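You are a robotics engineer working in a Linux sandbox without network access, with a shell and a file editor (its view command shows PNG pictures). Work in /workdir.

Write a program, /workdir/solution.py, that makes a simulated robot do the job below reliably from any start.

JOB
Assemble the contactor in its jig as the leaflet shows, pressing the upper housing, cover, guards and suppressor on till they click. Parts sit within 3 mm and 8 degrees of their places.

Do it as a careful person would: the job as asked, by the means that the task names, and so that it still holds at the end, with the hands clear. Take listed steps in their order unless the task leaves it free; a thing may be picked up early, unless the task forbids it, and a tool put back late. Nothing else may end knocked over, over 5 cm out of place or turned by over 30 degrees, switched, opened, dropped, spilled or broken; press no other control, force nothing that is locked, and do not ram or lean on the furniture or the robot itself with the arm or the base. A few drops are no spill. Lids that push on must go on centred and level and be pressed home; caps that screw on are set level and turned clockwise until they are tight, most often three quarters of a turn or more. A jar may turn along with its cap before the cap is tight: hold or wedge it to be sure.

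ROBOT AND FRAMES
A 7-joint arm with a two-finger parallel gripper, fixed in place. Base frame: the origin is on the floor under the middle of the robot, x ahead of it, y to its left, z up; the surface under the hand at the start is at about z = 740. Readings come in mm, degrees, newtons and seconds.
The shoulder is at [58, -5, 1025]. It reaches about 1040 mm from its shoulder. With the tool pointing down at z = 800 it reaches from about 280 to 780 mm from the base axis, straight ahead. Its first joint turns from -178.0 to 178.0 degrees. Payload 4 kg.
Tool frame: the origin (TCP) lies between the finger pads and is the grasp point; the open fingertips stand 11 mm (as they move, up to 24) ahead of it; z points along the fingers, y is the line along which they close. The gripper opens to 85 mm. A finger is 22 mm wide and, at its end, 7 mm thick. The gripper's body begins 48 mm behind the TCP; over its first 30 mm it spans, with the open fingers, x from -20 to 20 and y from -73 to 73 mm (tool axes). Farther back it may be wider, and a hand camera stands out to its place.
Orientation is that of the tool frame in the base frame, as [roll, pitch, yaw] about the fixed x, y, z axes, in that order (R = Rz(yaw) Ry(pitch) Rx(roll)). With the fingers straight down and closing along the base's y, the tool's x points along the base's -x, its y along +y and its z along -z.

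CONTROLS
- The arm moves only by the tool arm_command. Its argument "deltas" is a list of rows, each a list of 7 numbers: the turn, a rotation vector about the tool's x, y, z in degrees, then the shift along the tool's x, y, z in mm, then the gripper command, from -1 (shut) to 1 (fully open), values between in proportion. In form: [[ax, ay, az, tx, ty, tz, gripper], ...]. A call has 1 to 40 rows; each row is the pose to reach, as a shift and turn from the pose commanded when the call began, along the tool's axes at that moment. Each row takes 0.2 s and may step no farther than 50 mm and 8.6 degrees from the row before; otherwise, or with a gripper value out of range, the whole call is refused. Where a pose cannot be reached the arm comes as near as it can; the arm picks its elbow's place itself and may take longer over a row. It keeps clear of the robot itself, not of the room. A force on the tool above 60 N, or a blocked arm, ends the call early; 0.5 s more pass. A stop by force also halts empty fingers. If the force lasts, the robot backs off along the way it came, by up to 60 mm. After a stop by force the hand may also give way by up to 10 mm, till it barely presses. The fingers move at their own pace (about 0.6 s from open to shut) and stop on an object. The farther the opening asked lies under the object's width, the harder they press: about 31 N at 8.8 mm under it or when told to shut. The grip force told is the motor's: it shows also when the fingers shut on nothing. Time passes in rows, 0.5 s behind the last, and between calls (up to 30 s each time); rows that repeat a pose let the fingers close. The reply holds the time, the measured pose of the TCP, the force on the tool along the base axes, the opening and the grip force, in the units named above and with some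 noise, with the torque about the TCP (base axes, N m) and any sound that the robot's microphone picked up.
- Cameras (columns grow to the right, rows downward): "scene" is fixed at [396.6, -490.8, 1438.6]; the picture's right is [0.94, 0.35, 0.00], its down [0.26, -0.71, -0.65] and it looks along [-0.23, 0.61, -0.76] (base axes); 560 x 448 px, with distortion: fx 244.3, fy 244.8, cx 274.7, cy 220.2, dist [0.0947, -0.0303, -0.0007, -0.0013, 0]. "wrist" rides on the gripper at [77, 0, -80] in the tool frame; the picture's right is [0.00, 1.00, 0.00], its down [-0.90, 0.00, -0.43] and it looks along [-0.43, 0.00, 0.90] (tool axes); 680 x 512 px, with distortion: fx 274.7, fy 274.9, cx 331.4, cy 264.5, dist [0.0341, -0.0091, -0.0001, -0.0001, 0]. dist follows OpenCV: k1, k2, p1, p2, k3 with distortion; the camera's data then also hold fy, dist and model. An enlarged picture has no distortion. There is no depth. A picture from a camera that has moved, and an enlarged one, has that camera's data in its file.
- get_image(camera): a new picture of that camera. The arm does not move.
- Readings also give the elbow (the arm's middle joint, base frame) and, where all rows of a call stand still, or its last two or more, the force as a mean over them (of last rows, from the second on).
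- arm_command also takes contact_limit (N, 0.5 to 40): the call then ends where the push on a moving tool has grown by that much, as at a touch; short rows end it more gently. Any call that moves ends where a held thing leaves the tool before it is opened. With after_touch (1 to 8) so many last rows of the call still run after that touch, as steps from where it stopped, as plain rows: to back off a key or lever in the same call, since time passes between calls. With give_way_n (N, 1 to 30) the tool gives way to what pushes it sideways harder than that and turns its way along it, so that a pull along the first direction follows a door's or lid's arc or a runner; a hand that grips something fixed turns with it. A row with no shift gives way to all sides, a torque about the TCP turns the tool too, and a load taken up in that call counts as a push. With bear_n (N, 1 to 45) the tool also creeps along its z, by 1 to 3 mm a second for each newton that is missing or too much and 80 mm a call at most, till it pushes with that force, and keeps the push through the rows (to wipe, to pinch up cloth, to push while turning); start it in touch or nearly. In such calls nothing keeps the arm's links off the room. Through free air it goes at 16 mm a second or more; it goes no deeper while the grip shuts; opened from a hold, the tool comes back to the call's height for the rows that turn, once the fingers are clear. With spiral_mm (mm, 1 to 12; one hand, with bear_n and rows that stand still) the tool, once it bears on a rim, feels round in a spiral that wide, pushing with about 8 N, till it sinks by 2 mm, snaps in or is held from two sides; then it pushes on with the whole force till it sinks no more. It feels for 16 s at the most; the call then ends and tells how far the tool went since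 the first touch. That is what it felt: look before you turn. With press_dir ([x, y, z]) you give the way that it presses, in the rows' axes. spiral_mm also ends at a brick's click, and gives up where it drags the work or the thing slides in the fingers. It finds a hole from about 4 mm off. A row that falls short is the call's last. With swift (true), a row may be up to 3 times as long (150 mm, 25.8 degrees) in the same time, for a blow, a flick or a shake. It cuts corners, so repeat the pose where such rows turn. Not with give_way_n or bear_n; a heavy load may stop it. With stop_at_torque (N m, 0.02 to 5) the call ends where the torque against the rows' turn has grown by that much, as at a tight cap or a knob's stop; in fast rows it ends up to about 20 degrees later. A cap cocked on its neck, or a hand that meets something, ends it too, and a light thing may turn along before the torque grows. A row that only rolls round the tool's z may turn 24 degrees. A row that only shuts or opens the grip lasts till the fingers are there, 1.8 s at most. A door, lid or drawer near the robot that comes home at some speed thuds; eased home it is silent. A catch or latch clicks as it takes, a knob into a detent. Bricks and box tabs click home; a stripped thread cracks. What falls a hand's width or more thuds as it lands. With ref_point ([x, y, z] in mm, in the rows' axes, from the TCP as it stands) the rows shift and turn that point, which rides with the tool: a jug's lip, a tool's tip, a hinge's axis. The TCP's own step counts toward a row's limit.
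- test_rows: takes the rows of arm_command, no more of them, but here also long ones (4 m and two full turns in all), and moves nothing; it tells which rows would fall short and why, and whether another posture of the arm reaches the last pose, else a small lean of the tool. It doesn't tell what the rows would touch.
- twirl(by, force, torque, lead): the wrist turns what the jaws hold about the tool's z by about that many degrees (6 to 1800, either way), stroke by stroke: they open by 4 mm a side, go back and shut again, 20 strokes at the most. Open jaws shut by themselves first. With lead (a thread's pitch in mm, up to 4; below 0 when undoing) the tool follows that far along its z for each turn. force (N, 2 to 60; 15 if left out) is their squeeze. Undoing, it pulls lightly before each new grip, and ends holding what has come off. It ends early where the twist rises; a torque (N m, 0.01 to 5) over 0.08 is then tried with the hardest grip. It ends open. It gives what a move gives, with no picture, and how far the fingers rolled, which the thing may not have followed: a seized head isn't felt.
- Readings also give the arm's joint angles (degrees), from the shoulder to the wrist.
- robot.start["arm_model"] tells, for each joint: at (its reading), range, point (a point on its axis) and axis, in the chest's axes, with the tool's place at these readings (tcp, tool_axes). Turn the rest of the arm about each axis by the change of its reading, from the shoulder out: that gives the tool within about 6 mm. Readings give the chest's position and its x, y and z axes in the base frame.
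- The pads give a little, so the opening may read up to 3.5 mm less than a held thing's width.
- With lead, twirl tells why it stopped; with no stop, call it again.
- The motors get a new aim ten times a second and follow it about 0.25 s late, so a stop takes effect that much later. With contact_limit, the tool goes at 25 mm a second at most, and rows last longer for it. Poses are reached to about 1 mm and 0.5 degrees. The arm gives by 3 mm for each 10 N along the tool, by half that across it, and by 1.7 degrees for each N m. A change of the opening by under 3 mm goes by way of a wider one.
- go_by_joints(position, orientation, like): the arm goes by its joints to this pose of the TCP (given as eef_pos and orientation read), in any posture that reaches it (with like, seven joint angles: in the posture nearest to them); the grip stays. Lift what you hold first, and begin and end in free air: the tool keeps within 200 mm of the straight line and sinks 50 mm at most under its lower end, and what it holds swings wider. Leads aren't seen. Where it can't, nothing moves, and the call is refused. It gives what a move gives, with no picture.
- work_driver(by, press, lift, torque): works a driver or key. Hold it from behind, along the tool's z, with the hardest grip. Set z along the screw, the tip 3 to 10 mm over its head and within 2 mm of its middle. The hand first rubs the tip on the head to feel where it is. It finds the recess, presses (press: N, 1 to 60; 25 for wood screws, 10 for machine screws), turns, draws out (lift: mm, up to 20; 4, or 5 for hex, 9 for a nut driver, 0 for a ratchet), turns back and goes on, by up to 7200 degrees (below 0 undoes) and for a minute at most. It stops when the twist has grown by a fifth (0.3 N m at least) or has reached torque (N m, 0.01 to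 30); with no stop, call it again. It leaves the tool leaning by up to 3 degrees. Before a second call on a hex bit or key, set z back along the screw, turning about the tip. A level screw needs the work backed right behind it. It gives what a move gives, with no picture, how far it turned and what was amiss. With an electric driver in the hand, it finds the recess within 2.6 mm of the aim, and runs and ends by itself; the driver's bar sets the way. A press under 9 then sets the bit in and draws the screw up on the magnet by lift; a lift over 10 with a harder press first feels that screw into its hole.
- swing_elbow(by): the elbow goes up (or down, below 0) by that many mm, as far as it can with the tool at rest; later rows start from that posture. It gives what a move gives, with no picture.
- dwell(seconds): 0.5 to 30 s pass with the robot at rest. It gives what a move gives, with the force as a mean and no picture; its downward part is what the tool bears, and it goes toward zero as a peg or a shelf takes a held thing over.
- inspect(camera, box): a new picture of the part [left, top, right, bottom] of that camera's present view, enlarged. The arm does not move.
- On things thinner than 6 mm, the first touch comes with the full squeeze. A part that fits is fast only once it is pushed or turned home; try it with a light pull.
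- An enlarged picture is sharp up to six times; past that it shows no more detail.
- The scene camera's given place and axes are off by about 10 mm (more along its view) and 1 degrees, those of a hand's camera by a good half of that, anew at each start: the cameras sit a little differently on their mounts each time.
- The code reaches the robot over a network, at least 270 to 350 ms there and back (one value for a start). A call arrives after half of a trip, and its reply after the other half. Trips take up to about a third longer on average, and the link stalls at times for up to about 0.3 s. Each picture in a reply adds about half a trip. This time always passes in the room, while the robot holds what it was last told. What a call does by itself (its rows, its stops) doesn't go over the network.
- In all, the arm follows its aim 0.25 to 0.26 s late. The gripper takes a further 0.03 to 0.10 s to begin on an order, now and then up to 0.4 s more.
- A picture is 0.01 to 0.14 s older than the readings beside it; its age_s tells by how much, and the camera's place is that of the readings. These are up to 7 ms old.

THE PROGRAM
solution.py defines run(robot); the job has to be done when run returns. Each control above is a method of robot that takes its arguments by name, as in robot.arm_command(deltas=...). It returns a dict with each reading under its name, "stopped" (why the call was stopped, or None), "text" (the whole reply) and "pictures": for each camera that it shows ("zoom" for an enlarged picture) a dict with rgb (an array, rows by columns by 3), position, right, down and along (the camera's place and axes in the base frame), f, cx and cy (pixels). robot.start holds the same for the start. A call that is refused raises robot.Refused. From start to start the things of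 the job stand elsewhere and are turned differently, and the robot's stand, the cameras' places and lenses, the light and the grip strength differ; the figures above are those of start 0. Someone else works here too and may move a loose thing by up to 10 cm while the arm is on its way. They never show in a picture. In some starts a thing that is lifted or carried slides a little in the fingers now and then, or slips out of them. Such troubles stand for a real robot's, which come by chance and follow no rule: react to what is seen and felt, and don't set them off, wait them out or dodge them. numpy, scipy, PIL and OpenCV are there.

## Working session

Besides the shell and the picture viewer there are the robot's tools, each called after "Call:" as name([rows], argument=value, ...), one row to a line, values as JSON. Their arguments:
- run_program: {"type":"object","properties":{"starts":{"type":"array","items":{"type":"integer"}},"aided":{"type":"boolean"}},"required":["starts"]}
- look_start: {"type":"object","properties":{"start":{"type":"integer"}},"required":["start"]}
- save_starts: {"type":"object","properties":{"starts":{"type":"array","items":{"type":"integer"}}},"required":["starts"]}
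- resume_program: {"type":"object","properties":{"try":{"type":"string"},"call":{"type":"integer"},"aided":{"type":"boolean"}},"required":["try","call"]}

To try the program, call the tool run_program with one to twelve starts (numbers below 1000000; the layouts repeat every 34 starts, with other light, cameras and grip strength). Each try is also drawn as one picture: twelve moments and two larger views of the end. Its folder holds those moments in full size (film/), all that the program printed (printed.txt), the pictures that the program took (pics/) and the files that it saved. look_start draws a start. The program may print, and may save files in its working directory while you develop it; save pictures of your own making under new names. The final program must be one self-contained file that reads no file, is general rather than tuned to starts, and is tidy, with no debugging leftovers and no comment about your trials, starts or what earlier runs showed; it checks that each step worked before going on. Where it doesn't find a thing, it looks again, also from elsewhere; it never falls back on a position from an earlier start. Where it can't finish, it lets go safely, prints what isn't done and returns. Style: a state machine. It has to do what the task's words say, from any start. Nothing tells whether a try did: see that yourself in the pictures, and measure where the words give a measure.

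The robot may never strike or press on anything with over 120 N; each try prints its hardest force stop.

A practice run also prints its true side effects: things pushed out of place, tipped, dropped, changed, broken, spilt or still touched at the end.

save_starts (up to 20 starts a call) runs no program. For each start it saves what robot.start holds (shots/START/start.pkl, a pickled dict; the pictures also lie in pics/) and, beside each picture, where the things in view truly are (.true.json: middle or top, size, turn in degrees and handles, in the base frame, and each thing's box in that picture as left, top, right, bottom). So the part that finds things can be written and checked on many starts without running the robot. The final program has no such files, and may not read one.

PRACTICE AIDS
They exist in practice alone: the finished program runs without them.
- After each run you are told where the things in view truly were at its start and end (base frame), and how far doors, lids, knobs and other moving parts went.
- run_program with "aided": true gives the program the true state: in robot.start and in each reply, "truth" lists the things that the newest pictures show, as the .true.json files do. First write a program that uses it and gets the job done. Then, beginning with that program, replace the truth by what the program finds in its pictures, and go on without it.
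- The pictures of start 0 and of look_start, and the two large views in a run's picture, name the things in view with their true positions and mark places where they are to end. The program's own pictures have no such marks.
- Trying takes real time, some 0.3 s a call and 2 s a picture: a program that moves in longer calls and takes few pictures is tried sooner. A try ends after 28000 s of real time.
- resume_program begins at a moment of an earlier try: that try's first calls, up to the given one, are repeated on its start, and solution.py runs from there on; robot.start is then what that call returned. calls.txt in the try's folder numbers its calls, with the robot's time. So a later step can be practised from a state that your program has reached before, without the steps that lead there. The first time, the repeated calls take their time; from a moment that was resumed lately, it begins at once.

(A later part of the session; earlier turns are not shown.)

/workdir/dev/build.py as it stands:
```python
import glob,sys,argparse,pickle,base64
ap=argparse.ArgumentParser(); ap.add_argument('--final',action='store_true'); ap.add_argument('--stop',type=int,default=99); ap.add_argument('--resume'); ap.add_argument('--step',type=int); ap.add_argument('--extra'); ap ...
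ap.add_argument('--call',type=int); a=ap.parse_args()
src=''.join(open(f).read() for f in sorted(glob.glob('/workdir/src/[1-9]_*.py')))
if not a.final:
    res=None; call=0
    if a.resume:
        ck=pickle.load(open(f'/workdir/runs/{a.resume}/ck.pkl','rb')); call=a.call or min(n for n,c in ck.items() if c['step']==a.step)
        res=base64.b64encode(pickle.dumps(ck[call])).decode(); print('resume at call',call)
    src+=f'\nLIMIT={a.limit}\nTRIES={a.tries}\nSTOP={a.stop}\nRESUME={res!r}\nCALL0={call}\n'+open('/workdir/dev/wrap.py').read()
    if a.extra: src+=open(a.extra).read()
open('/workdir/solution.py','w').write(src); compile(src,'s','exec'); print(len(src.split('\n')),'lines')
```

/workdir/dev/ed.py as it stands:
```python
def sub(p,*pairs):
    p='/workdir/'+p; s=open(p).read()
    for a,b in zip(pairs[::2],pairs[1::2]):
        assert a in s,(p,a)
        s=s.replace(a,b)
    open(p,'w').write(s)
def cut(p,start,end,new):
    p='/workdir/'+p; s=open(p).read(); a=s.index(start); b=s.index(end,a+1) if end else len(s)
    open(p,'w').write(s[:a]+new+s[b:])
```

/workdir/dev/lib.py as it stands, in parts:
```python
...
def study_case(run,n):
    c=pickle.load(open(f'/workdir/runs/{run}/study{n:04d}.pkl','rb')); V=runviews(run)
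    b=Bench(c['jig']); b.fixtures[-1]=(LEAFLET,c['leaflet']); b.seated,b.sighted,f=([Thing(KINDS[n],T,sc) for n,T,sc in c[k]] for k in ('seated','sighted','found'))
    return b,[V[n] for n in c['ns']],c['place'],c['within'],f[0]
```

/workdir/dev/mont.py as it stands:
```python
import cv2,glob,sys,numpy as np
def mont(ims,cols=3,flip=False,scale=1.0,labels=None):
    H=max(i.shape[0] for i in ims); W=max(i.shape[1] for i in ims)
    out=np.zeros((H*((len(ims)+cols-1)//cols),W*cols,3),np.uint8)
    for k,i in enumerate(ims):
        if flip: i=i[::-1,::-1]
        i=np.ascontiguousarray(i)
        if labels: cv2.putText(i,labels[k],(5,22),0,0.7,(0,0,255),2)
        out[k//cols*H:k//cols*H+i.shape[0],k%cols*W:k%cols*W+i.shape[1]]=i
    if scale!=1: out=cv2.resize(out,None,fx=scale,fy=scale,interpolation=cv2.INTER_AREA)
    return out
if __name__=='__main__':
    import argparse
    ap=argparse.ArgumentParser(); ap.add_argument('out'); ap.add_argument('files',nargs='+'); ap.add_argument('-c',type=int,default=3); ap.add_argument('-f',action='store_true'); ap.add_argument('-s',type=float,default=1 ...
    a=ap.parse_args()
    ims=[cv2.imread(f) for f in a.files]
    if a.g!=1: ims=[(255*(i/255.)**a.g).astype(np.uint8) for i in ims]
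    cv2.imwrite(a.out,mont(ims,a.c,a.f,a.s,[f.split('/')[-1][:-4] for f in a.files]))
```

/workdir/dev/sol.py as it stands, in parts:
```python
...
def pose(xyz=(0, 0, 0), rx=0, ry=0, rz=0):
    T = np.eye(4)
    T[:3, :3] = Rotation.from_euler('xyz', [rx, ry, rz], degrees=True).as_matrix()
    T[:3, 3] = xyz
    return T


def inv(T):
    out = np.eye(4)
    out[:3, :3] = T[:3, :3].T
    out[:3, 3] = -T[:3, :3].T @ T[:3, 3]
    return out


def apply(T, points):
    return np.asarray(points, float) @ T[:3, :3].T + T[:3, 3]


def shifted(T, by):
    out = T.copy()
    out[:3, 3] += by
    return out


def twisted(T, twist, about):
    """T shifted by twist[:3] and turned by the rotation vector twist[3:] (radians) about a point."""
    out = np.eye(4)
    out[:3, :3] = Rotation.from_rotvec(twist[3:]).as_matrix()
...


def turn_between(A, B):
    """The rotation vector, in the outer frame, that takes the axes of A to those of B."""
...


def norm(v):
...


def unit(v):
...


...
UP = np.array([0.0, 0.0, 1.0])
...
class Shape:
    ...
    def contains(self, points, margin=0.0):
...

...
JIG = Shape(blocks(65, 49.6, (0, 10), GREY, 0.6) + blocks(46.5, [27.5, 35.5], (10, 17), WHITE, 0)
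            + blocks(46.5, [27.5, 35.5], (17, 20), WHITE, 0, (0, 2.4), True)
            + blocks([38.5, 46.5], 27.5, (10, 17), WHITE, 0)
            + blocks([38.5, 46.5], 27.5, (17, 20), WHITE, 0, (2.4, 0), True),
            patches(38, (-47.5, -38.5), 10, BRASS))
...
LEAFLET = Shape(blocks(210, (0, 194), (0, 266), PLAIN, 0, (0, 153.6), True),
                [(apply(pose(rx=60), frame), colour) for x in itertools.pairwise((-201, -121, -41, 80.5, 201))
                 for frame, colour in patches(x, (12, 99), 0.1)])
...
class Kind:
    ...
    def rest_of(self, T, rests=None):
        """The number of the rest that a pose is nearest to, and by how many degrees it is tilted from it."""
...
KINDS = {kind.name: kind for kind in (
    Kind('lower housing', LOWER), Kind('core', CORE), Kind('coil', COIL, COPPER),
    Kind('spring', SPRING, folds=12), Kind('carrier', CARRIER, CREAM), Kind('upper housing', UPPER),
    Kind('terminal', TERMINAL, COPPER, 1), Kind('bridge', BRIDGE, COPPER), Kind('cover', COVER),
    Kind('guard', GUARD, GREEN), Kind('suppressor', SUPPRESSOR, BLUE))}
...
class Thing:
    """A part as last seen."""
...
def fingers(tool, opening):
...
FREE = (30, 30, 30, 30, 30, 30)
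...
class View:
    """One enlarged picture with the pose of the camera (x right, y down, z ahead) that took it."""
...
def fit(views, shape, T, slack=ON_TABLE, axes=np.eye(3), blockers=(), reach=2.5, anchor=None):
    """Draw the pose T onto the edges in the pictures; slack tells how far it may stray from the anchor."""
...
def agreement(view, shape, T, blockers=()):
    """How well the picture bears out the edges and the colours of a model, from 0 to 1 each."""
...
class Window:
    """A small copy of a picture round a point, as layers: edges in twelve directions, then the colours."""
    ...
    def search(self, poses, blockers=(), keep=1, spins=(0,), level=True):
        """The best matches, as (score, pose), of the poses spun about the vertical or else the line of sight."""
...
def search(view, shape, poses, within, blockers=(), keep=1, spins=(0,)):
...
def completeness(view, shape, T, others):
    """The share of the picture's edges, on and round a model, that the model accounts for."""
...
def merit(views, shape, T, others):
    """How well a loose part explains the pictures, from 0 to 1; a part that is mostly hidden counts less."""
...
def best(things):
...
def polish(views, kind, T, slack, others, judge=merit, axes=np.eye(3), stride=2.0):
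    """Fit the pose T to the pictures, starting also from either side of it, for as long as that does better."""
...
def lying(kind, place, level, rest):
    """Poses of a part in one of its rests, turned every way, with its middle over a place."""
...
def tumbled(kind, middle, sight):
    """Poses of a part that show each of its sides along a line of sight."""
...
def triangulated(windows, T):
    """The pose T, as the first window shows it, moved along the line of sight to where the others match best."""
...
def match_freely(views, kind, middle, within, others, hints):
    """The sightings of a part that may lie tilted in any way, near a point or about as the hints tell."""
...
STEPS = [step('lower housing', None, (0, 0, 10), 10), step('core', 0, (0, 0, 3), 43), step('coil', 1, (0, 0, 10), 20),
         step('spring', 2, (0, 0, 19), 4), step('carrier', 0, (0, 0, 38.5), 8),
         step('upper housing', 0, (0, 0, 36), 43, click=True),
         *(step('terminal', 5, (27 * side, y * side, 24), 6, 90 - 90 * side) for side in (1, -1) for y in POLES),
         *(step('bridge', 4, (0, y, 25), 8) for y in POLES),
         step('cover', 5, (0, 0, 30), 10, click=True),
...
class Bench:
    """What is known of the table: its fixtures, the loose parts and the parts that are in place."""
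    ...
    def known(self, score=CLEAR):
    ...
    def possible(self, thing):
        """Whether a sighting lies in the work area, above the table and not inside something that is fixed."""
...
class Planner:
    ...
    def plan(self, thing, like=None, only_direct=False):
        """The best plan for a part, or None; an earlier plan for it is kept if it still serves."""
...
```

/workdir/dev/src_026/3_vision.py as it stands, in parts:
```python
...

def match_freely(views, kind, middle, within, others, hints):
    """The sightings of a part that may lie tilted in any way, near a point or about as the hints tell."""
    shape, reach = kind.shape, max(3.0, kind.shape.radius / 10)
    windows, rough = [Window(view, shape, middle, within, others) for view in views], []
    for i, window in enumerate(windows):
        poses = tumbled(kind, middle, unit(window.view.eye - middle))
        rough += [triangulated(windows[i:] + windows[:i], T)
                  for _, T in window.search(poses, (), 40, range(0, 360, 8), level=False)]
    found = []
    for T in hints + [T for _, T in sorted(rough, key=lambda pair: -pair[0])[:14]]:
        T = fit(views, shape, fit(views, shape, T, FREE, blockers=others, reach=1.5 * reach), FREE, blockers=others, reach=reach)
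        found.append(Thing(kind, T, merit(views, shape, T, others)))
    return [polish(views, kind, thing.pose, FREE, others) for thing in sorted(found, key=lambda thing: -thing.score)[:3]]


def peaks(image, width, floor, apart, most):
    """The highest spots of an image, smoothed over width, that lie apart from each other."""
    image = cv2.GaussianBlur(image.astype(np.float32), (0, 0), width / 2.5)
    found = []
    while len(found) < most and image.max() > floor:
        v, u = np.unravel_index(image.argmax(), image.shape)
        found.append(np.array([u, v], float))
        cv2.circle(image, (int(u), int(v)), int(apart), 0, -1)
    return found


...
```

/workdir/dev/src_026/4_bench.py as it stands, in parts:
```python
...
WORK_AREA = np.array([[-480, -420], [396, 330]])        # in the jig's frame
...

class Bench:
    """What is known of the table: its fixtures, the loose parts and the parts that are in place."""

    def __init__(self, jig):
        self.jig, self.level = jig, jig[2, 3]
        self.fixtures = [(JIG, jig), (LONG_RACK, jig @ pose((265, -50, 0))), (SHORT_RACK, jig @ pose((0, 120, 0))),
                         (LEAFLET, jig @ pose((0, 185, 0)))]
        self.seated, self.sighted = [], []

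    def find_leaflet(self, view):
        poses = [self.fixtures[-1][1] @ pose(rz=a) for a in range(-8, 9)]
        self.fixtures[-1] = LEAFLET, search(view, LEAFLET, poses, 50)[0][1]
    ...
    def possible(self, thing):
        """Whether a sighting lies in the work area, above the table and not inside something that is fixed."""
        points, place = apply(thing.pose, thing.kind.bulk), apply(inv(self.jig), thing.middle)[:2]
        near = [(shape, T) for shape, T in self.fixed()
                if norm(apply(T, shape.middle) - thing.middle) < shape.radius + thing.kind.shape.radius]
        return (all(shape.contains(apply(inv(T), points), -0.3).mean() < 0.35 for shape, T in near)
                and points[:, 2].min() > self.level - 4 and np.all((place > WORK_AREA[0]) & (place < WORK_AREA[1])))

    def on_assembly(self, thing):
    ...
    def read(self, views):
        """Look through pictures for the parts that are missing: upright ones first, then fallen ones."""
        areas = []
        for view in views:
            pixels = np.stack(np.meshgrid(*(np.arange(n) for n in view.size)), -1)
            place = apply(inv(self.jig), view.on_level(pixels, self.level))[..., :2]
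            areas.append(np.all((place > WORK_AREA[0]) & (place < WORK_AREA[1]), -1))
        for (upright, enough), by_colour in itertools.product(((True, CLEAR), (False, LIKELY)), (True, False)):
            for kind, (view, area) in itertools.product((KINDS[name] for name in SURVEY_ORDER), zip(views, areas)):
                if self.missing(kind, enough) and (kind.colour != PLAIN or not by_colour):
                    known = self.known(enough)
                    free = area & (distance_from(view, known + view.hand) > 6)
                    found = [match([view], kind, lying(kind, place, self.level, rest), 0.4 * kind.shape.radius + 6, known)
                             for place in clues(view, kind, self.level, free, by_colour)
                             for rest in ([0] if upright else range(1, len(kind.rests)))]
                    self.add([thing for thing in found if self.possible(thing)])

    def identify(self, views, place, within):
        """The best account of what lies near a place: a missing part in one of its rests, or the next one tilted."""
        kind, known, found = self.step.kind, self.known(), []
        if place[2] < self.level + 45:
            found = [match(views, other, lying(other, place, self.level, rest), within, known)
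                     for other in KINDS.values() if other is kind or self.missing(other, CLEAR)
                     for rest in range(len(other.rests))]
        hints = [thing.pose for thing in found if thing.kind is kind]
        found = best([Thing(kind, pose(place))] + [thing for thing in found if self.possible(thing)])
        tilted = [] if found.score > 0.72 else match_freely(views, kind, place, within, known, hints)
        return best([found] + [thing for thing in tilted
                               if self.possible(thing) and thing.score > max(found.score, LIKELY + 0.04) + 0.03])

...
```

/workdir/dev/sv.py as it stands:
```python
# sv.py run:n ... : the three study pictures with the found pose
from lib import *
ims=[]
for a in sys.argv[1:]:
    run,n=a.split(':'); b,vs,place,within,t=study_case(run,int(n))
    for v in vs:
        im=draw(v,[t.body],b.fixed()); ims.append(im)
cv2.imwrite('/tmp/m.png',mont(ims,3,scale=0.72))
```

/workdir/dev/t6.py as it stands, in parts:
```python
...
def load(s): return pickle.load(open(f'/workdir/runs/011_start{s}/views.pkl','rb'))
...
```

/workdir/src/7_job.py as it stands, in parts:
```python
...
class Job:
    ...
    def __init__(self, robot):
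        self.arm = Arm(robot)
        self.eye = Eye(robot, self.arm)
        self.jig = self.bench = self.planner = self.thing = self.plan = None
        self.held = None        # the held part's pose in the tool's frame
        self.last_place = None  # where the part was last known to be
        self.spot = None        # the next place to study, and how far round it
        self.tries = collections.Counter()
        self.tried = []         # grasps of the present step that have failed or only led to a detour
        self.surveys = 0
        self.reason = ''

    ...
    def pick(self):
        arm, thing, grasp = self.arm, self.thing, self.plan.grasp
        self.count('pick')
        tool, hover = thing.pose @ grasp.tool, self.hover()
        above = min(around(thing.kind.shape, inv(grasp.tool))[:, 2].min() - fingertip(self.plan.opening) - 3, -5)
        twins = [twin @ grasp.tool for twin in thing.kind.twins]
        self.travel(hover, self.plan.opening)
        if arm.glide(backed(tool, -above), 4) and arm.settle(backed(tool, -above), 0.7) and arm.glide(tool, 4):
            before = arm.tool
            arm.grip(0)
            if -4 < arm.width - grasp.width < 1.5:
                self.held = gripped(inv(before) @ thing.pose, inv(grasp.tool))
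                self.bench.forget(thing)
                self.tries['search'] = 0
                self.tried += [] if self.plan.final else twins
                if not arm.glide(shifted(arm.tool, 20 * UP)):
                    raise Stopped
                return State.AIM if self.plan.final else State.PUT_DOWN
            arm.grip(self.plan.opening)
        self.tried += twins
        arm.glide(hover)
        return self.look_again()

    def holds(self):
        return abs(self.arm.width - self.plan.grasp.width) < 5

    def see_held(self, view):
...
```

```bash
cd /workdir/dev; export OMP_NUM_THREADS=1 OPENBLAS_NUM_THREADS=1; python - <<'EOF'
from ed import *
sub('src/7_job.py',
"        return abs(self.arm.width - self.plan.grasp.width) < 5\n","        return abs(self.arm.width - self.plan.grasp.width) < min(5, self.plan.grasp.width / 2)\n",
"            if -4 < arm.width - grasp.width < 1.5:","            if self.holds() and -4 < arm.width - grasp.width < 1.5:",
"                self.tried += [] if self.plan.final else twins\n","                self.tried += twins if thing.kind.rest_of(thing.pose)[0] else []\n",
"# grasps of the present step that have failed or only led to a detour","# grasps of the present step that failed, or were to right a fallen part")
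EOF
cd ..; sed -n '1,/step 1 core/p' runs/027_start35/log.txt | grep -v "inspect\| arm[0-9]\|^   [a-z]" | sed "s/  */ /g" | cut -c1-200 | tail -52; grep -n "left" runs/027_start35/log.txt | head -3 | cut -c1-250; grep -n "^   lower" runs/027_start35/log.txt
```

```text
== STUDY step 0 lower housing (438s)
studied lower housing 0.63 rest 0 tilt 0 [665.1 60.78 762.95] at [664.76 60.71 763.08] 31 truth-est [-0.1 0.2 0. ] yaw 0.3 tilt 0 13s
== PICK step 0 lower housing (472s)
plan close x w68 ahead [ 0. 0. -1.] cam [ 0. -1. -0.] tip [ 0. 0. 38.28] open 82 final True gap 0.0 cost 2.8
== AIM step 0 lower housing (496s)
== RECOVER step 0 lower housing (502s)
== SEEK step 0 lower housing (505s)
read 0s leaflet [ -0.23 188.6 0.13] r[-0.1 -0.2 -0.2]
== CHOOSE step 0 lower housing (513s)
== STUDY step 0 lower housing (513s)
studied lower housing 0.50 rest 3 tilt 0 [ 650.61 -160.44 762.89] at [ 646.94 -173.06 757.91] 50 truth-est [-0.6 -6.6 19.1] yaw 1.3 tilt 12 14s
== CHOOSE step 0 lower housing (553s)
== STUDY step 0 lower housing (553s)
studied lower housing 0.51 rest 3 tilt 0 [ 649.09 -166.54 762.8 ] at [ 644.89 -177.08 763.91] 50 truth-est [ 0.9 -0.5 19.2] yaw 1.1 tilt 12 13s
== CHOOSE step 0 lower housing (606s)
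== SURVEY step 0 lower housing (606s)
read 42s leaflet [ -0.32 190.63 0.29] r[-0.1 -0.3 0.5]
== CHOOSE step 0 lower housing (715s)
== SEEK step 0 lower housing (715s)
read 1s leaflet [ -0.32 190.63 0.29] r[-0.1 -0.3 0.5]
== CHOOSE step 0 lower housing (745s)
== STUDY step 0 lower housing (745s)
studied lower housing 0.50 rest 3 tilt 0 [ 649.26 -166.34 763. ] at [ 644.89 -177.08 757.91] 50 truth-est [ 0.7 -0.7 19. ] yaw 1.2 tilt 12 26s
== CHOOSE step 0 lower housing (799s)
== STUDY step 0 lower housing (799s)
studied lower housing 0.52 rest 3 tilt 0 [ 649.19 -166.02 762.88] at [ 644.89 -177.08 763.91] 50 truth-est [ 0.8 -1. 19.1] yaw 1.2 tilt 12 20s
== PICK step 0 lower housing (860s)
plan close y w54 ahead [0.71 0. 0.71] cam [ 1. 0. -1.] tip [-5.86 0. 8.4 ] open 68 final False gap 0.0 cost 6.0
== STUDY step 0 lower housing (897s)
studied lower housing 0.41 rest 3 tilt 0 [ 645.86 -173.51 762.96] at [ 649.19 -166.02 762.88] 31 truth-est [51.1 15.5 14. ] yaw -88.0 tilt 27 20s
== CHOOSE step 0 lower housing (941s)
== SURVEY step 0 lower housing (941s)
read 56s leaflet [ 0.32 192.01 0.3 ] r[-0.1 -0.3 -0. ]
== CHOOSE step 0 lower housing (1057s)
== MEASURE step 0 lower housing (1057s)
== SEEK step 0 lower housing (1081s)
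read 2s leaflet [ 0.32 192.01 0.3 ] r[-0.1 -0.3 -0. ]
== CHOOSE step 0 lower housing (1089s)
== MEASURE step 0 lower housing (1089s)
relocated lower housing 0.50 [ 710.2 -149.34 739.96] r[0.1 0.1 4.8] moved [1.61 5.98 0.07] truth-est [ 1.8 -5.6 11. ] yaw 6.2 tilt 17
== STUDY step 0 lower housing (1097s)
studied lower housing 0.64 rest 0 tilt 17 [ 712.45 -154.81 774.55] at [ 710.22 -149.38 762.96] 31 truth-est [-0.5 -0.2 -0.6] yaw 0.4 tilt 17 22s
== PICK step 0 lower housing (1140s)
plan close y w54 ahead [-0.17 0. -0.98] cam [-1. 0. 0.] tip [18.56 0. 22.28] open 68 final True gap 0.0 cost 6.2
== AIM step 0 lower housing (1167s)
held (True, True) slid [-0.14 0.18 1.47] [-0.29 -0.08 -0.13] grade 0.65 (was 0.55) truth-est [-0.1 -0.6 0.5] yaw 0.8 tilt 1
host moved [0. 0. 0.] r[0. 0. 0.] seat [ 0. 0. 10.] r[0. 0. 0.]
== INSERT step 0 lower housing (1181s)
== RELEASE step 0 lower housing (1192s)
== CHECK step 0 lower housing (1198s)
seated lower housing 0.68 off [-0.23 0.19 0.02] r[ 0.2 0.1 179.9] in jig [-0.23 0.19 10.02] r[ 0.2 0.1 179.9] truth-est [-0.2 -0.2 0.1] yaw 0.2 tilt 0
== CHOOSE step 1 core (1202s)
79:   76 t187 arm14  part [-4.67  2.1  35.75] r[  -0.1   -0.2 -179.7] F [-0.1, -0.6, -1.2] w 0.1 g17 stopped in row 14: the held thing left the tool; the commanded pose is now the measured one
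45:   lower housing 1 0.71[665,60 r0]
85:   lower housing 1 
137:   lower housing 1 
153:   lower housing 1 
223:   lower housing 1 0.53[693,-161 r0]
242:   lower housing 1 0.63[708,-155 r0]
```

```bash
cd /workdir/dev; export OMP_NUM_THREADS=1 OPENBLAS_NUM_THREADS=1; ls ../runs/027_start35/study0[01]*.pkl ../runs/027_start35/study02*.pkl | xargs -n1 basename | tr '\n' ' '; python sv.py 027_start35:83 027_start35:93 2>&1 | tail -3
```

```text
study0062.pkl study0083.pkl study0093.pkl study0133.pkl study0143.pkl study0160.pkl study0206.pkl study0275.pkl 
```

View /tmp/m.png

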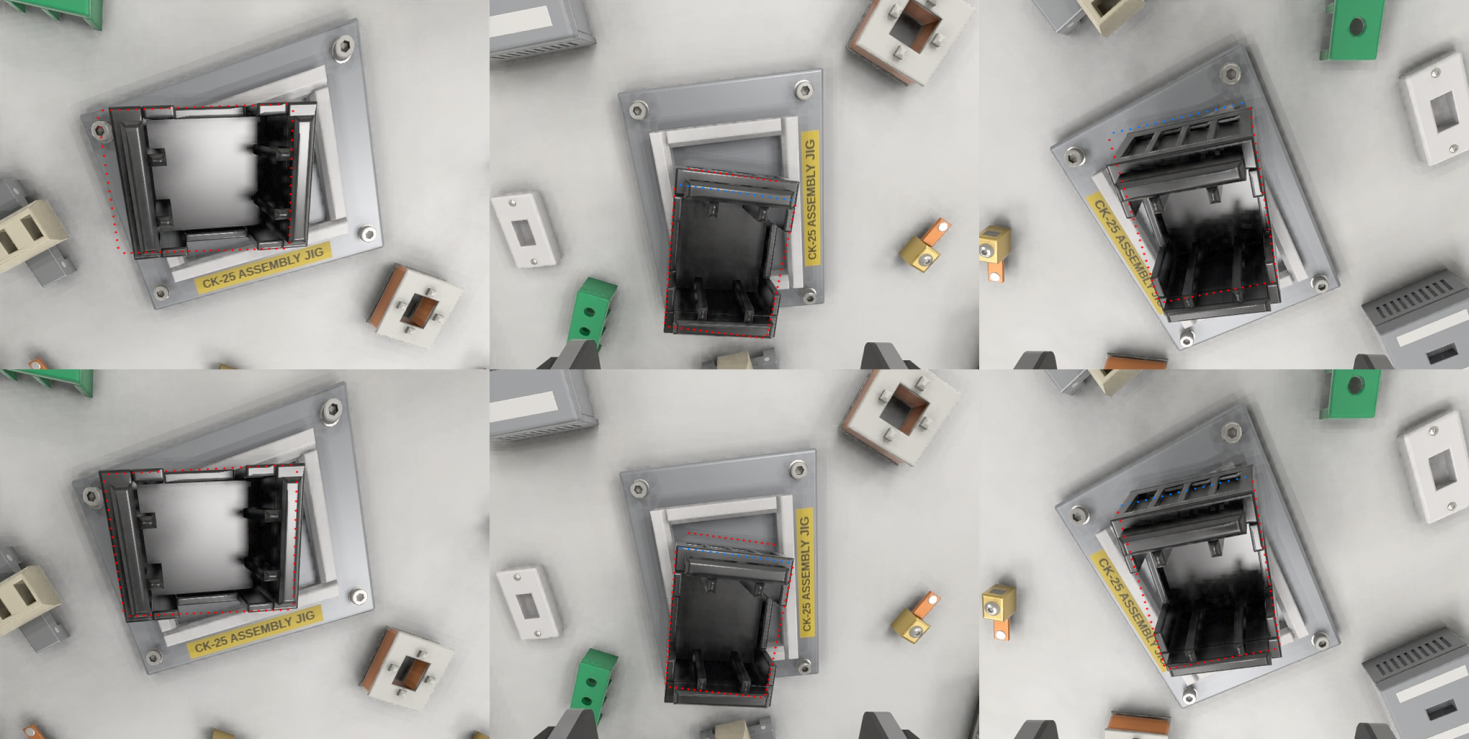

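```bash
cd /workdir/dev; export OMP_NUM_THREADS=1 OPENBLAS_NUM_THREADS=1; cat > t46.py <<'EOF'
from lib import *
for n in (83,93,143,160):
    b,vs,place,within,t=study_case('027_start35',n); k=t.kind; known=b.known()
    tr=vs[0].info['truth']; tr=tr['things'] if isinstance(tr,dict) else tr
    q=[q for q in tr if 'lower' in q['name']][0]; print(n,q)
    c=[]
    for a in range(0,360,30):
        T=twisted(pose(rz=q['yaw']),np.radians([0,0,0,q['tilt']*math.cos(math.radians(a)),q['tilt']*math.sin(math.radians(a)),0]),np.zeros(3))
        T=shifted(T,np.array(q['centre'])-apply(T,k.shape.middle)); T=fit(vs,k.shape,T,FREE,blockers=known,reach=3); c.append(Thing(k,T,merit(vs,k.shape,T,known)))
    e=best(c); e=polish(vs,k,e.pose,FREE,known); print('  true fit %.2f'%e.score,e.middle-q['centre'],k.rest_of(e.pose),[ (np.round(agreement(v,*e.body,known),2),round(completeness(v,*e.body,known),2)) for v in vs])
    print('  found %.2f'%t.score,t.middle-q['centre'],k.rest_of(t.pose),'in jig',JIG.contains(apply(inv(b.jig)@t.pose,k.bulk),-0.3).mean(),[ (np.round(agreement(v,*t.body,known),2),round(completeness(v,*t.body,known),2)) for v in vs])
    for f in match_freely(vs,k,place,within,known,[]): print('   free %.2f'%f.score,f.middle-q['centre'],k.rest_of(f.pose),b.possible(f))
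EOF
python t46.py
```

```text
83 {'name': 'lower housing', 'centre': [650.0, -167.0, 782.0], 'size': [76.0, 54.0, 46.0], 'yaw': -103.0, 'tilt': 12, 'foot_top_z': [750.0, 814.0]}
  true fit 0.63 [-0.62 -0.17 -0.7 ] (0, 10.86281988302843) [(array([0.66, 0.45]), np.float64(0.65)), (array([0.59, 0.89]), np.float64(0.62)), (array([0.58, 0.73]), np.float64(0.62))]
  found 0.50 [  0.61   6.56 -19.11] (3, 0.04099437600728306) in jig 0.13333333333333333 [(array([0.49, 0.67]), np.float64(0.38)), (array([0.57, 0.91]), np.float64(0.4)), (array([0.39, 0.76]), np.float64(0.38))]
   free 0.59 [  1.1    1.15 -11.31] (3, 11.778545037231584) True
   free 0.59 [  1.11   1.15 -11.3 ] (3, 11.782244788632628) True
   free 0.48 [-0.8   1.75  1.72] (3, 30.232971214846412) True
93 {'name': 'lower housing', 'centre': [650.0, -167.0, 782.0], 'size': [76.0, 54.0, 46.0], 'yaw': -103.0, 'tilt': 12, 'foot_top_z': [750.0, 814.0]}
  true fit 0.61 [-0.71 -0.26 -0.36] (0, 11.968496866331584) [(array([0.68, 0.43]), np.float64(0.64)), (array([0.57, 0.9 ]), np.float64(0.6)), (array([0.54, 0.7 ]), np.float64(0.55))]
  found 0.51 [ -0.91   0.46 -19.2 ] (3, 0.03442796299018798) in jig 0.16333333333333333 [(array([0.57, 0.59]), np.float64(0.39)), (array([0.52, 0.9 ]), np.float64(0.38)), (array([0.47, 0.75]), np.float64(0.39))]
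   free 0.57 [  1.33   1.1  -11.02] (3, 12.856228533850985) True
   free 0.57 [  1.35   1.11 -10.86] (3, 13.172421697540939) True
   free 0.47 [-0.81  2.08  3.47] (3, 30.269479621111014) True
143 {'name': 'lower housing', 'centre': [650.0, -167.0, 782.0], 'size': [76.0, 54.0, 46.0], 'yaw': -103.0, 'tilt': 12, 'foot_top_z': [750.0, 814.0]}
  true fit 0.61 [-0.61 -0.16 -0.73] (0, 10.898691172954416) [(array([0.67, 0.44]), np.float64(0.58)), (array([0.6 , 0.91]), np.float64(0.63)), (array([0.56, 0.7 ]), np.float64(0.56))]
  found 0.52 [ -0.81   0.98 -19.12] (3, 0.1343551412812186) in jig 0.16333333333333333 [(array([0.63, 0.63]), np.float64(0.4)), (array([0.48, 0.91]), np.float64(0.37)), (array([0.5 , 0.75]), np.float64(0.39))]
   free 0.59 [  1.45   1.35 -10.35] (3, 13.289548779993224) True
   free 0.48 [-0.71  1.5   4.18] (3, 31.02856184425088) True
   free 0.47 [-0.3   1.48 -0.96] (3, 23.88983179989958) True
160 {'name': 'lower housing', 'centre': [697.0, -158.0, 777.0], 'size': [76.0, 54.0, 46.0], 'yaw': -178.0, 'tilt': 27, 'foot_top_z': [739.0, 815.0]}
  true fit 0.62 [ 0.4  -0.33  0.25] (0, 26.409720894518127) [(array([0.62, 0.88]), np.float64(0.58)), (array([0.5 , 0.86]), np.float64(0.59)), (array([0.58, 0.81]), np.float64(0.57))]
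  found 0.41 [-51.14 -15.51 -14.04] (3, 0.09373993841885926) in jig 0.12666666666666668 [(array([0.43, 0.48]), np.float64(0.41)), (array([0.34, 0.6 ]), np.float64(0.41)), (array([0.38, 0.35]), np.float64(0.39))]
   free 0.42 [-14.4    0.79 -16.46] (2, 3.692032106919401) False
   free 0.38 [-21.59  10.98 -28.66] (3, 17.844940037388213) False
   free 0.37 [-18.89   6.81 -17.46] (0, 26.002016636921617) False
```

```bash
cd /workdir/dev; export OMP_NUM_THREADS=1 OPENBLAS_NUM_THREADS=1; cat > t47.py <<'EOF'
# collect study cases in which the step's part is off the table or tilted
from lib import *
out=[]
for d in sorted(glob.glob('/workdir/runs/02[3467]_start*')):
    run=os.path.basename(d); V=pickle.load(open(d+'/views.pkl','rb')); last=None
    for f in sorted(glob.glob(d+'/study*.pkl')):
        c=pickle.load(open(f,'rb')); kind=STEPS[len(c['seated'])].kind
        tr=V[c['ns'][0]]['truth']; tr=tr['things'] if isinstance(tr,dict) else tr
        seated=[apply(T,KINDS[n].shape.middle) for n,T,s in c['seated'] if n==kind.name]
        qs=[q for q in tr or [] if kind.name.split()[0] in q['name'] and 'centre' in q and all(norm(q['centre']-s)>3 for s in seated) and norm((q['centre']-c['place'])[:2])<c['within']]
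        if not qs: continue
        q=min(qs,key=lambda q:norm(q['centre']-c['place']))
        flat=q['foot_top_z'][0]<742.5 and min(abs(q['tilt']-math.degrees(math.acos(np.clip((r@t)[2,2],-1,1)))) for r in kind.rests for t in kind.twins)<2.5
        if flat: continue
        if last is not None and norm(np.array(q['centre'])-last[0])<3 and last[1]>=2: continue
        last=(np.array(q['centre']),last[1]+1 if last is not None and norm(np.array(q['centre'])-last[0])<3 else 1)
        n,T,s=c['found'][0]; e=norm(apply(T,KINDS[n].shape.middle)-q['centre'])
        out.append((run,c['ns'][0],kind.name,q)); 
        if e>2.5 or s<0.52: print(run,c['ns'][0],kind.name,q['centre'],q['tilt'],'found',n,'%.2f err %.1f'%(s,e))
pickle.dump(out,open('tilted.pkl','wb')); print(len(out),collections.Counter(o[2] for o in out))
EOF
python t47.py
```

```text
023_start4 642 terminal [594.0, -16.0, 828.0] 30 found terminal 0.23 err 59.6
023_start4 652 terminal [594.0, -16.0, 828.0] 30 found terminal 0.48 err 19.5
024_start11 887 bridge [638.0, 181.0, 826.0] 90 found bridge 0.42 err 9.8
024_start13 415 terminal [602.0, 122.0, 825.0] 8 found terminal 0.00 err 59.3
024_start13 584 terminal [583.0, 119.0, 824.0] 22 found terminal 0.57 err 70.5
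024_start13 678 bridge [605.0, 131.0, 821.0] 78 found bridge 0.47 err 11.5
024_start6 583 terminal [605.0, 46.0, 822.0] 90 found terminal 0.30 err 65.2
024_start6 758 terminal [586.0, 100.0, 831.0] 90 found terminal 0.29 err 23.6
024_start6 954 bridge [607.0, 69.0, 832.0] 38 found bridge 0.18 err 100.9
024_start6 1007 bridge [600.0, 78.0, 830.0] 37 found bridge 0.00 err 61.4
024_start6 1082 cover [585.0, 75.0, 841.0] 22 found cover 0.31 err 50.9
024_start8 313 terminal [607.0, 45.0, 827.0] 16 found terminal 0.00 err 60.8
024_start8 366 terminal [610.0, 51.0, 829.0] 78 found terminal 0.00 err 62.9
024_start8 543 bridge [603.0, 51.0, 828.0] 73 found bridge 0.00 err 59.5
026_start14 290 upper housing [591.0, -12.0, 817.0] 13 found upper housing 0.40 err 49.2
026_start14 440 terminal [603.0, 7.0, 820.0] 26 found terminal 0.00 err 54.9
026_start14 713 bridge [600.0, -34.0, 826.0] 90 found bridge 0.00 err 58.1
026_start15 626 bridge [587.0, 16.0, 833.0] 0 found bridge 0.00 err 64.4
026_start15 682 bridge [608.0, 40.0, 826.0] 114 found bridge 0.00 err 60.8
026_start16 313 terminal [586.0, 92.0, 825.0] 91 found terminal 0.00 err 59.2
026_start16 544 bridge [601.0, 58.0, 826.0] 84 found bridge 0.00 err 57.4
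026_start17 182 carrier [597.0, 26.0, 809.0] 9 found carrier 0.23 err 63.9
026_start17 527 bridge [591.0, 12.0, 827.0] 76 found bridge 0.00 err 59.5
026_start18 86 lower housing [656.0, 145.0, 783.0] 0 found lower housing 0.50 err 19.9
026_start18 96 lower housing [656.0, 145.0, 783.0] 0 found lower housing 0.60 err 10.4
026_start18 536 terminal [656.0, 151.0, 826.0] 43 found terminal 0.00 err 59.8
026_start18 775 bridge [643.0, 108.0, 825.0] 98 found bridge 0.00 err 57.2
026_start19 446 terminal [601.0, -57.0, 825.0] 44 found terminal 0.00 err 58.3
027_start35 83 lower housing [650.0, -167.0, 782.0] 12 found lower housing 0.50 err 20.2
027_start35 93 lower housing [650.0, -167.0, 782.0] 12 found lower housing 0.51 err 19.2
027_start35 520 terminal [658.0, -217.0, 822.0] 26 found terminal 0.00 err 56.3
027_start35 615 bridge [644.0, -191.0, 825.0] 98 found bridge 0.00 err 57.8
027_start38 425 bridge [596.0, -41.0, 825.0] 94 found bridge 0.00 err 56.8
027_start38 553 bridge [613.0, -30.0, 834.0] 60 found bridge 0.00 err 65.8
027_start40 484 bridge [603.0, 71.0, 826.0] 90 found bridge 0.00 err 57.1
027_start40 562 bridge [581.0, 97.0, 830.0] 1 found bridge 0.00 err 62.2
027_start44 411 bridge [636.0, 76.0, 826.0] 90 found bridge 0.00 err 57.3
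027_start44 468 bridge [633.0, 75.0, 826.0] 90 found bridge 0.00 err 57.2
027_start45 381 terminal [673.0, 144.0, 825.0] 0 found terminal 0.00 err 58.8
027_start45 457 bridge [652.0, 175.0, 833.0] 43 found bridge 0.00 err 64.3
027_start45 492 bridge [637.0, 157.0, 824.0] 91 found bridge 0.00 err 54.8
027_start47 541 bridge [609.0, 121.0, 826.0] 90 found bridge 0.00 err 58.8
115 Counter({'bridge': 64, 'terminal': 30, 'lower housing': 7, 'carrier': 6, 'upper housing': 4, 'cover': 2, 'coil': 1, 'core': 1})
```

```bash
cd /workdir/dev; export OMP_NUM_THREADS=1 OPENBLAS_NUM_THREADS=1; cat > t48.py <<'EOF'
from lib import *
import sys
C=[c for c in pickle.load(open('tilted.pkl','rb')) if c[2] not in ('bridge','terminal')]
def views_of(run,ns):
    V=pickle.load(open(f'/workdir/runs/{run}/views.pkl','rb'))
    F=sorted(glob.glob(f'/workdir/runs/{run}/pics/*_zoom.png'),key=lambda x:int(os.path.basename(x).split('_')[0]))
    if len(F)>len(V): F=F[-len(V):]
    out=[]
    for (n,v),f in zip(V.items(),F):
        if n in ns: out.append(View(dict(rgb=np.ascontiguousarray(cv2.imread(f)[...,::-1]),f=v['f'],cx=v['cx'],cy=v['cy']),v['camera'],v['cast'],fingers(v['tool'],v['width'])))
    return out
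def case(run,n):
    c=pickle.load(open(f'/workdir/runs/{run}/study{n:04d}.pkl','rb'))
    b=Bench(c['jig']); b.fixtures[-1]=(LEAFLET,c['leaflet']); b.seated,b.sighted,f=([Thing(KINDS[n],T,sc) for n,T,sc in c[k]] for k in ('seated','sighted','found'))
    return b,views_of(run,c['ns']),c['place'],c['within'],f[0]
tilt=lambda T:math.degrees(math.acos(np.clip(T[2,2],-1,1)))
if __name__=='__main__':
  for run,n,name,q in C:
    b,vs,place,within,t=case(run,n); kind=KINDS[name]; known=b.known(); shape=kind.shape
    windows, rough = [Window(view, shape, place, within, known) for view in vs], []
    for i, window in enumerate(windows):
        poses = tumbled(kind, place, unit(window.view.eye - place))
        rough += [triangulated(windows[i:] + windows[:i], T) for _, T in window.search(poses, (), 40, range(0, 360, 8), level=False)]
    rough.sort(key=lambda p:-p[0])
    good=[(i,round(float(s),2)) for i,(s,T) in enumerate(rough) if norm(apply(T,shape.middle)-q['centre'])<7 and abs(tilt(T)-q['tilt'])<15]
    print(run,n,name,'tilt',q['tilt'],'off',(q['centre']-place).round(),within,'old %.2f err %.1f'%(t.score,norm(t.middle-q['centre'])),'top %.2f'%rough[0][0],good[:3],'possible before',good and sum(b.possible(Thing(kind,T)) for s,T in rough[:good[0][0]]),flush=True)
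EOF
python t48.py
```

```text
024_start12 211 carrier tilt 48 off [ 0. -0. -1.] 24.909057649630306 old 0.69 err 0.4 top 1.86 [(0, 1.86), (1, 1.79), (2, 1.77)] possible before 0
024_start6 138 coil tilt 24 off [  2. -18.  41.] 50 old 0.75 err 0.3 top 1.83 [(4, 1.71), (12, 1.6), (15, 1.57)] possible before 4
024_start6 328 carrier tilt 48 off [ 0. -0. -1.] 24.909057649630306 old 0.68 err 0.5 top 1.92 [(0, 1.92), (1, 1.79), (2, 1.74)] possible before 0
024_start6 1082 cover tilt 22 off [-8.  3. 83.] 50 old 0.31 err 50.9 top 1.44 [] possible before []
024_start6 1092 cover tilt 22 off [-10.   2.   1.] 50 old 0.75 err 0.9 top 1.60 [(0, 1.6), (1, 1.6), (2, 1.57)] possible before 0
026_start14 86 lower housing tilt 0 off [-0.  4. 25.] 50 old 0.65 err 0.4 top 1.81 [(52, 1.53)] possible before 18
026_start14 290 upper housing tilt 13 off [ 1. 12. 59.] 50 old 0.40 err 49.2 top 1.62 [] possible before []
026_start14 300 upper housing tilt 13 off [-4. 15. -9.] 50 old 0.74 err 1.1 top 1.83 [(2, 1.77), (7, 1.68), (13, 1.62)] possible before 2
026_start15 251 carrier tilt 48 off [ 1. -1. -0.] 24.909057649630306 old 0.70 err 0.7 top 1.77 [(0, 1.77), (1, 1.76), (2, 1.74)] possible before 0
026_start15 271 carrier tilt 48 off [-1.  0. -0.] 24.909057649630306 old 0.67 err 0.4 top 1.83 [(0, 1.83), (1, 1.76), (2, 1.74)] possible before 0
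026_start15 321 upper housing tilt 172 off [-2.  1.  2.] 32.191890410688316 old 0.62 err 1.4 top 2.73 [(0, 2.73), (1, 2.7), (2, 2.7)] possible before 0
026_start17 182 carrier tilt 9 off [ 0. -0. 51.] 50 old 0.23 err 63.9 top 1.24 [] possible before []
026_start17 192 carrier tilt 9 off [2. 3. 8.] 50 old 0.76 err 0.7 top 1.26 [(6, 1.22), (9, 1.2), (13, 1.15)] possible before 6
026_start18 86 lower housing tilt 0 off [10. 17. 25.] 50 old 0.50 err 19.9 top 2.19 [] possible before []
026_start18 96 lower housing tilt 0 off [11. 22. 19.] 50 old 0.60 err 10.4 top 2.14 [] possible before []
026_start18 188 core tilt 15 off [ 12. -23.  17.] 50 old 0.72 err 0.5 top 1.76 [(7, 1.62), (11, 1.59), (14, 1.57)] possible before 2
026_start18 360 upper housing tilt 173 off [-3. -0.  2.] 32.191890410688316 old 0.64 err 0.7 top 2.63 [(0, 2.63), (1, 2.61), (2, 2.61)] possible before 0
026_start19 86 lower housing tilt 29 off [-8. -3. 11.] 30.792306269387243 old 0.59 err 1.4 top 1.80 [(0, 1.8), (2, 1.78), (3, 1.78)] possible before 0
027_start35 83 lower housing tilt 12 off [ 3.  6. 24.] 50 old 0.50 err 20.2 top 1.78 [(51, 1.5)] possible before 21
027_start35 93 lower housing tilt 12 off [ 5. 10. 18.] 50 old 0.51 err 19.2 top 1.72 [(21, 1.58), (83, 1.43)] possible before 12
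027_start35 206 lower housing tilt 17 off [ 2. -6. 11.] 30.792306269387243 old 0.64 err 0.7 top 1.85 [(1, 1.83), (6, 1.77), (8, 1.76)] possible before 1
```

```bash
cd /workdir/dev; export OMP_NUM_THREADS=1 OPENBLAS_NUM_THREADS=1; cat > t49.py <<'EOF'
from t48 import *
def refit(vs,kind,T,known):
    shape,reach=kind.shape,max(3.0,kind.shape.radius/10)
    T=fit(vs,shape,fit(vs,shape,T,FREE,blockers=known,reach=1.5*reach),FREE,blockers=known,reach=reach); return Thing(kind,T,merit(vs,shape,T,known))
for run,n,name,q in C:
    if name!='lower housing' and n not in (300,138,188,192): continue
    b,vs,place,within,t=case(run,n); kind=KINDS[name]; known=b.known(); shape=kind.shape
    windows, rough = [Window(view, shape, place, within, known) for view in vs], []
    for i, window in enumerate(windows):
        poses = tumbled(kind, place, unit(window.view.eye - place))
        rough += [triangulated(windows[i:] + windows[:i], T) for _, T in window.search(poses, (), 40, range(0, 360, 8), level=False)]
    rough.sort(key=lambda p:-p[0]); err=lambda t:'%.2f/%.0f'%(t.score,norm(t.middle-q['centre']))
    print(run,n,name,q['tilt'])
    kept=[]
    for s,T in rough:
        if not any(norm(turn_between(T@tw,K))<25 and norm(apply(T,shape.middle)-apply(K,shape.middle))<12 for K in kept for tw in kind.twins): kept.append(T)
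    print('  distinct',len(kept),' '.join(err(refit(vs,kind,T,known)) for T in kept[:14]))
    top=sorted([refit(vs,kind,T,known) for s,T in rough[:14]],key=lambda t:-t.score)[0]
    fl=[]
    for turn in (pose(rx=180),):
        T=top.pose@turn; T=shifted(T,top.middle-apply(T,shape.middle))
        fl+=[refit(vs,kind,shifted(T,d*T[:3,2]),known) for d in (-8,0,8)]
    print('  flips',err(top),' '.join(map(err,fl)))
    up=[]
    for dz in (0,-8):
        for v in vs:
            up+=[refit(vs,kind,T,known) for s,T in search(v,shape,lying(kind,place,b.top()+dz,0),within,known,1,(-5,0,5))]
    print('  perched',' '.join(map(err,up)),flush=True)
EOF
python t49.py
```

```text
024_start6 138 coil 24
  distinct 60 0.50/5 0.55/3 0.70/4 0.75/0 0.54/7 0.44/14 0.33/27 0.49/8 0.48/9 0.45/10 0.53/6 0.57/5 0.58/3 0.03/73
  flips 0.75/0 0.48/11 0.70/4 0.70/4
  perched 0.64/2 0.52/4 0.39/23 0.75/0 0.75/0 0.45/3
026_start14 86 lower housing 0
  distinct 70 0.47/20 0.28/49 0.37/34 0.37/38 0.45/35 0.40/5 0.41/21 0.32/41 0.58/1 0.42/14 0.41/16 0.39/5 0.36/36 0.42/31
  flips 0.58/1 0.57/11 0.57/11 0.57/11
  perched 0.65/0 0.65/0 0.65/0 0.51/6 0.65/0 0.65/0
026_start14 300 upper housing 13
  distinct 69 0.46/9 0.74/1 0.45/10 0.48/4 0.51/9 0.42/27 0.43/13 0.43/40 0.48/13 0.46/7 0.73/1 0.45/21 0.48/21 0.43/10
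  flips 0.74/1 0.54/14 0.47/4 0.48/7
  perched 0.50/10 0.36/40 0.44/13 0.74/1 0.37/34 0.51/8
026_start17 192 carrier 9
  distinct 68 0.40/26 0.36/39 0.40/27 0.39/23 0.76/1 0.34/50 0.22/73 0.38/27 0.38/29 0.37/33 0.39/23 0.31/57 0.27/84 0.32/58
  flips 0.76/1 0.42/7 0.43/3 0.44/4
  perched 0.76/1 0.76/1 0.76/1 0.76/1 0.76/1 0.76/1
026_start18 86 lower housing 0
  distinct 64 0.55/13 0.57/11 0.50/12 0.44/35 0.44/1 0.41/26 0.47/35 0.55/11 0.57/11 0.42/21 0.46/22 0.50/24 0.39/35 0.39/20
  flips 0.58/11 0.44/15 0.65/1 0.65/1
  perched 0.53/4 0.65/1 0.42/13 0.53/7 0.65/1 0.42/14
026_start18 96 lower housing 0
  distinct 58 0.43/32 0.50/15 0.45/1 0.48/18 0.37/30 0.47/29 0.48/16 0.50/13 0.57/11 0.57/11 0.42/33 0.49/16 0.42/15 0.35/40
  flips 0.59/11 0.43/15 0.63/1 0.64/1
  perched 0.54/2 0.64/1 0.42/11 0.50/8 0.62/1 0.42/12
026_start18 188 core 15
  distinct 70 0.32/78 0.30/75 0.42/8 0.41/14 0.72/0 0.26/75 0.17/84 0.26/87 0.33/85 0.20/75 0.15/75 0.19/71 0.41/12 0.32/36
  flips 0.72/0 0.51/1 0.51/1 0.51/1
  perched 0.38/54 0.39/40 0.27/78 0.41/29 0.39/36 0.39/34
026_start19 86 lower housing 29
  distinct 45 0.59/2 0.42/22 0.42/13 0.43/8 0.45/9 0.39/9 0.44/15 0.40/5 0.43/17 0.33/46 0.30/50 0.46/4 0.41/8 0.43/38
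  flips 0.59/1 0.34/9 0.51/9 0.51/10
  perched 0.44/8 0.40/12 0.44/10 0.45/6 0.40/12 0.44/8
027_start35 83 lower housing 12
  distinct 83 0.40/9 0.38/17 0.43/13 0.39/10 0.46/5 0.19/62 0.21/59 0.40/26 0.34/31 0.39/28 0.44/13 0.33/32 0.42/8 0.08/65
  flips 0.58/10 0.50/14 0.54/6 0.62/1
  perched 0.52/4 0.62/1 0.40/16 0.52/4 0.50/6 0.55/5
027_start35 93 lower housing 12
  distinct 81 0.41/33 0.39/16 0.43/26 0.38/18 0.43/13 0.19/62 0.44/5 0.39/28 0.18/65 0.43/9 0.38/9 0.43/12 0.45/5 0.53/1
  flips 0.56/10 0.49/14 0.53/6 0.61/1
  perched 0.44/7 0.61/1 0.38/16 0.41/11 0.50/6 0.32/21
027_start35 206 lower housing 17
  distinct 54 0.52/6 0.46/28 0.45/33 0.45/27 0.43/12 0.45/12 0.45/26 0.60/1 0.45/32 0.41/6 0.39/28 0.36/38 0.40/13 0.41/18
  flips 0.64/1 0.51/10 0.52/10 0.52/10
  perched 0.54/0 0.52/1 0.52/2 0.54/0 0.59/0 0.54/1
```

```bash
cd /workdir/dev; export OMP_NUM_THREADS=1 OPENBLAS_NUM_THREADS=1; python - <<'EOF'
from ed import *
cut('src/3_vision.py',"def match_freely(","def peaks(",'''def match_freely(views, kind, middle, within, others, hints):
    """The sightings of a part that may lie tilted in any way, near a point or about as the hints tell."""
    def fitted(T):
        for reach in max(3.0, shape.radius / 10) * np.array([1.5, 1]):
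            T = fit(views, shape, T, FREE, blockers=others, reach=reach)
        return Thing(kind, T, merit(views, shape, T, others))

    shape, rough = kind.shape, []
    windows = [Window(view, shape, middle, within, others) for view in views]
    for i, window in enumerate(windows):
        poses = tumbled(kind, middle, unit(window.view.eye - middle))
        rough += [triangulated(windows[i:] + windows[:i], T)
                  for _, T in window.search(poses, (), 40, range(0, 360, 8), level=False)]
    found = [fitted(T) for T in hints + [T for _, T in sorted(rough, key=lambda pair: -pair[0])[:14]]]
    upturned = best(found).pose @ pose(2 * shape.middle * (0, 1, 1), rx=180)        # has much the same outline
    found += [fitted(upturned @ pose(share * shape.radius * UP)) for share in (-0.15, 0, 0.15)]
    found.sort(key=lambda thing: -thing.score)
    return [polish(views, kind, thing.pose, FREE, others) for thing in found[:3]]


''')
sub('src/4_bench.py',
"""        return (all(shape.contains(apply(inv(T), points), -0.3).mean() < 0.35 for shape, T in near)
                and points[:, 2].min() > self.level - 4 and np.all((place > WORK_AREA[0]) & (place < WORK_AREA[1])))
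""","""        sunk = any(shape.contains(apply(inv(T), points), -0.3).mean() > (0.1 if shape is JIG else 0.35)
                   for shape, T in near)        # other models leave out their pockets
        return not sunk and points[:, 2].min() > self.level - 4 and in_work_area(place)
""",
"            areas.append(np.all((place > WORK_AREA[0]) & (place < WORK_AREA[1]), -1))\n","            areas.append(in_work_area(place))\n",
"""

class Bench:
""","""

def in_work_area(place):
    return np.all((place > WORK_AREA[0]) & (place < WORK_AREA[1]), -1)


class Bench:
""",
"""        hints = [thing.pose for thing in found if thing.kind is kind]
""","""        hints = [thing.pose for thing in found if thing.kind is kind]
        if norm(place[:2] - self.jig[:2, 3]) < 70:
            perched = lying(kind, place, self.top(), 0)
            hints += [search(view, kind.shape, perched, within, known, 1, (-5, 0, 5))[0][1] for view in views]
""")
EOF
cat > t50.py <<'EOF'
from t48 import *
A=pickle.load(open('tilted.pkl','rb'))[int(sys.argv[1])::2]
for run,n,name,q in A:
    b,vs,place,within,t=case(run,n)
    if abs(q['centre'][2]-place[2])>45: continue
    t0=time.time(); f=b.identify(vs,place,within)
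    ok=lambda t:'ok ' if norm(t.middle-q['centre'])<2.5 and t.score>=.52 else 'BAD' if t.score>=.52 else 'no '
    print(ok(t),ok(f),run,n,name,q['tilt'],'old %.2f/%.1f new %.2f/%.1f tilt %.0f'%(t.score,norm(t.middle-q['centre']),f.score,norm(f.middle-q['centre']),tilt(f.pose)),'%.0fs'%(time.time()-t0),flush=True)
EOF
python -c "import lib"; (python t50.py 0 > /tmp/a0.txt 2>&1 &); sleep 2; python t50.py 1 > /tmp/a1.txt 2>&1; sleep 20; cat /tmp/a0.txt /tmp/a1.txt | cut -c1-7 | sort | uniq -c; cat /tmp/a0.txt /tmp/a1.txt | grep -v "^ok  ok "
```

```text
Still running in the background as job /tmp/bash_jobs.1000/647b044948ac (pid 7697).
```

```bash
sleep 30; pgrep -f t50.py; cat /tmp/a0.txt /tmp/a1.txt | cut -c1-7 | sort | uniq -c; cat /tmp/a0.txt /tmp/a1.txt | grep -v "^ok  ok "; cat /tmp/a0.txt /tmp/a1.txt | grep "lower"
```

```text
      1 BAD ok 
      4 no  ok 
     70 ok  ok 
BAD ok  026_start18 96 lower housing 0 old 0.60/10.4 new 0.65/0.4 tilt 0 19s
no  ok  027_start35 93 lower housing 12 old 0.51/19.2 new 0.61/0.8 tilt 12 16s
no  ok  023_start4 652 terminal 30 old 0.48/19.5 new 0.74/0.5 tilt 31 33s
no  ok  026_start18 86 lower housing 0 old 0.50/19.9 new 0.65/0.7 tilt 0 22s
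no  ok  027_start35 83 lower housing 12 old 0.50/20.2 new 0.63/1.0 tilt 11 18s
BAD ok  026_start18 96 lower housing 0 old 0.60/10.4 new 0.65/0.4 tilt 0 19s
no  ok  027_start35 93 lower housing 12 old 0.51/19.2 new 0.61/0.8 tilt 12 16s
ok  ok  026_start14 86 lower housing 0 old 0.65/0.4 new 0.65/0.4 tilt 0 22s
no  ok  026_start18 86 lower housing 0 old 0.50/19.9 new 0.65/0.7 tilt 0 22s
ok  ok  026_start19 86 lower housing 29 old 0.59/1.4 new 0.59/1.4 tilt 30 21s
no  ok  027_start35 83 lower housing 12 old 0.50/20.2 new 0.63/1.0 tilt 11 18s
ok  ok  027_start35 206 lower housing 17 old 0.64/0.7 new 0.64/0.7 tilt 17 17s
```

```bash
cd /workdir; export OMP_NUM_THREADS=1 OPENBLAS_NUM_THREADS=1; (cat dev/drop.py; echo "DROP_P, DROP_F, DROP_AT = 0.0, (0.8, 1.0), (0, 1, 2, 4, 5, 13, 13, 14, 15)") > /tmp/x.py; python dev/build.py --tries 13 --limit 9000 --extra /tmp/x.py
```

```text
2106 lines
```

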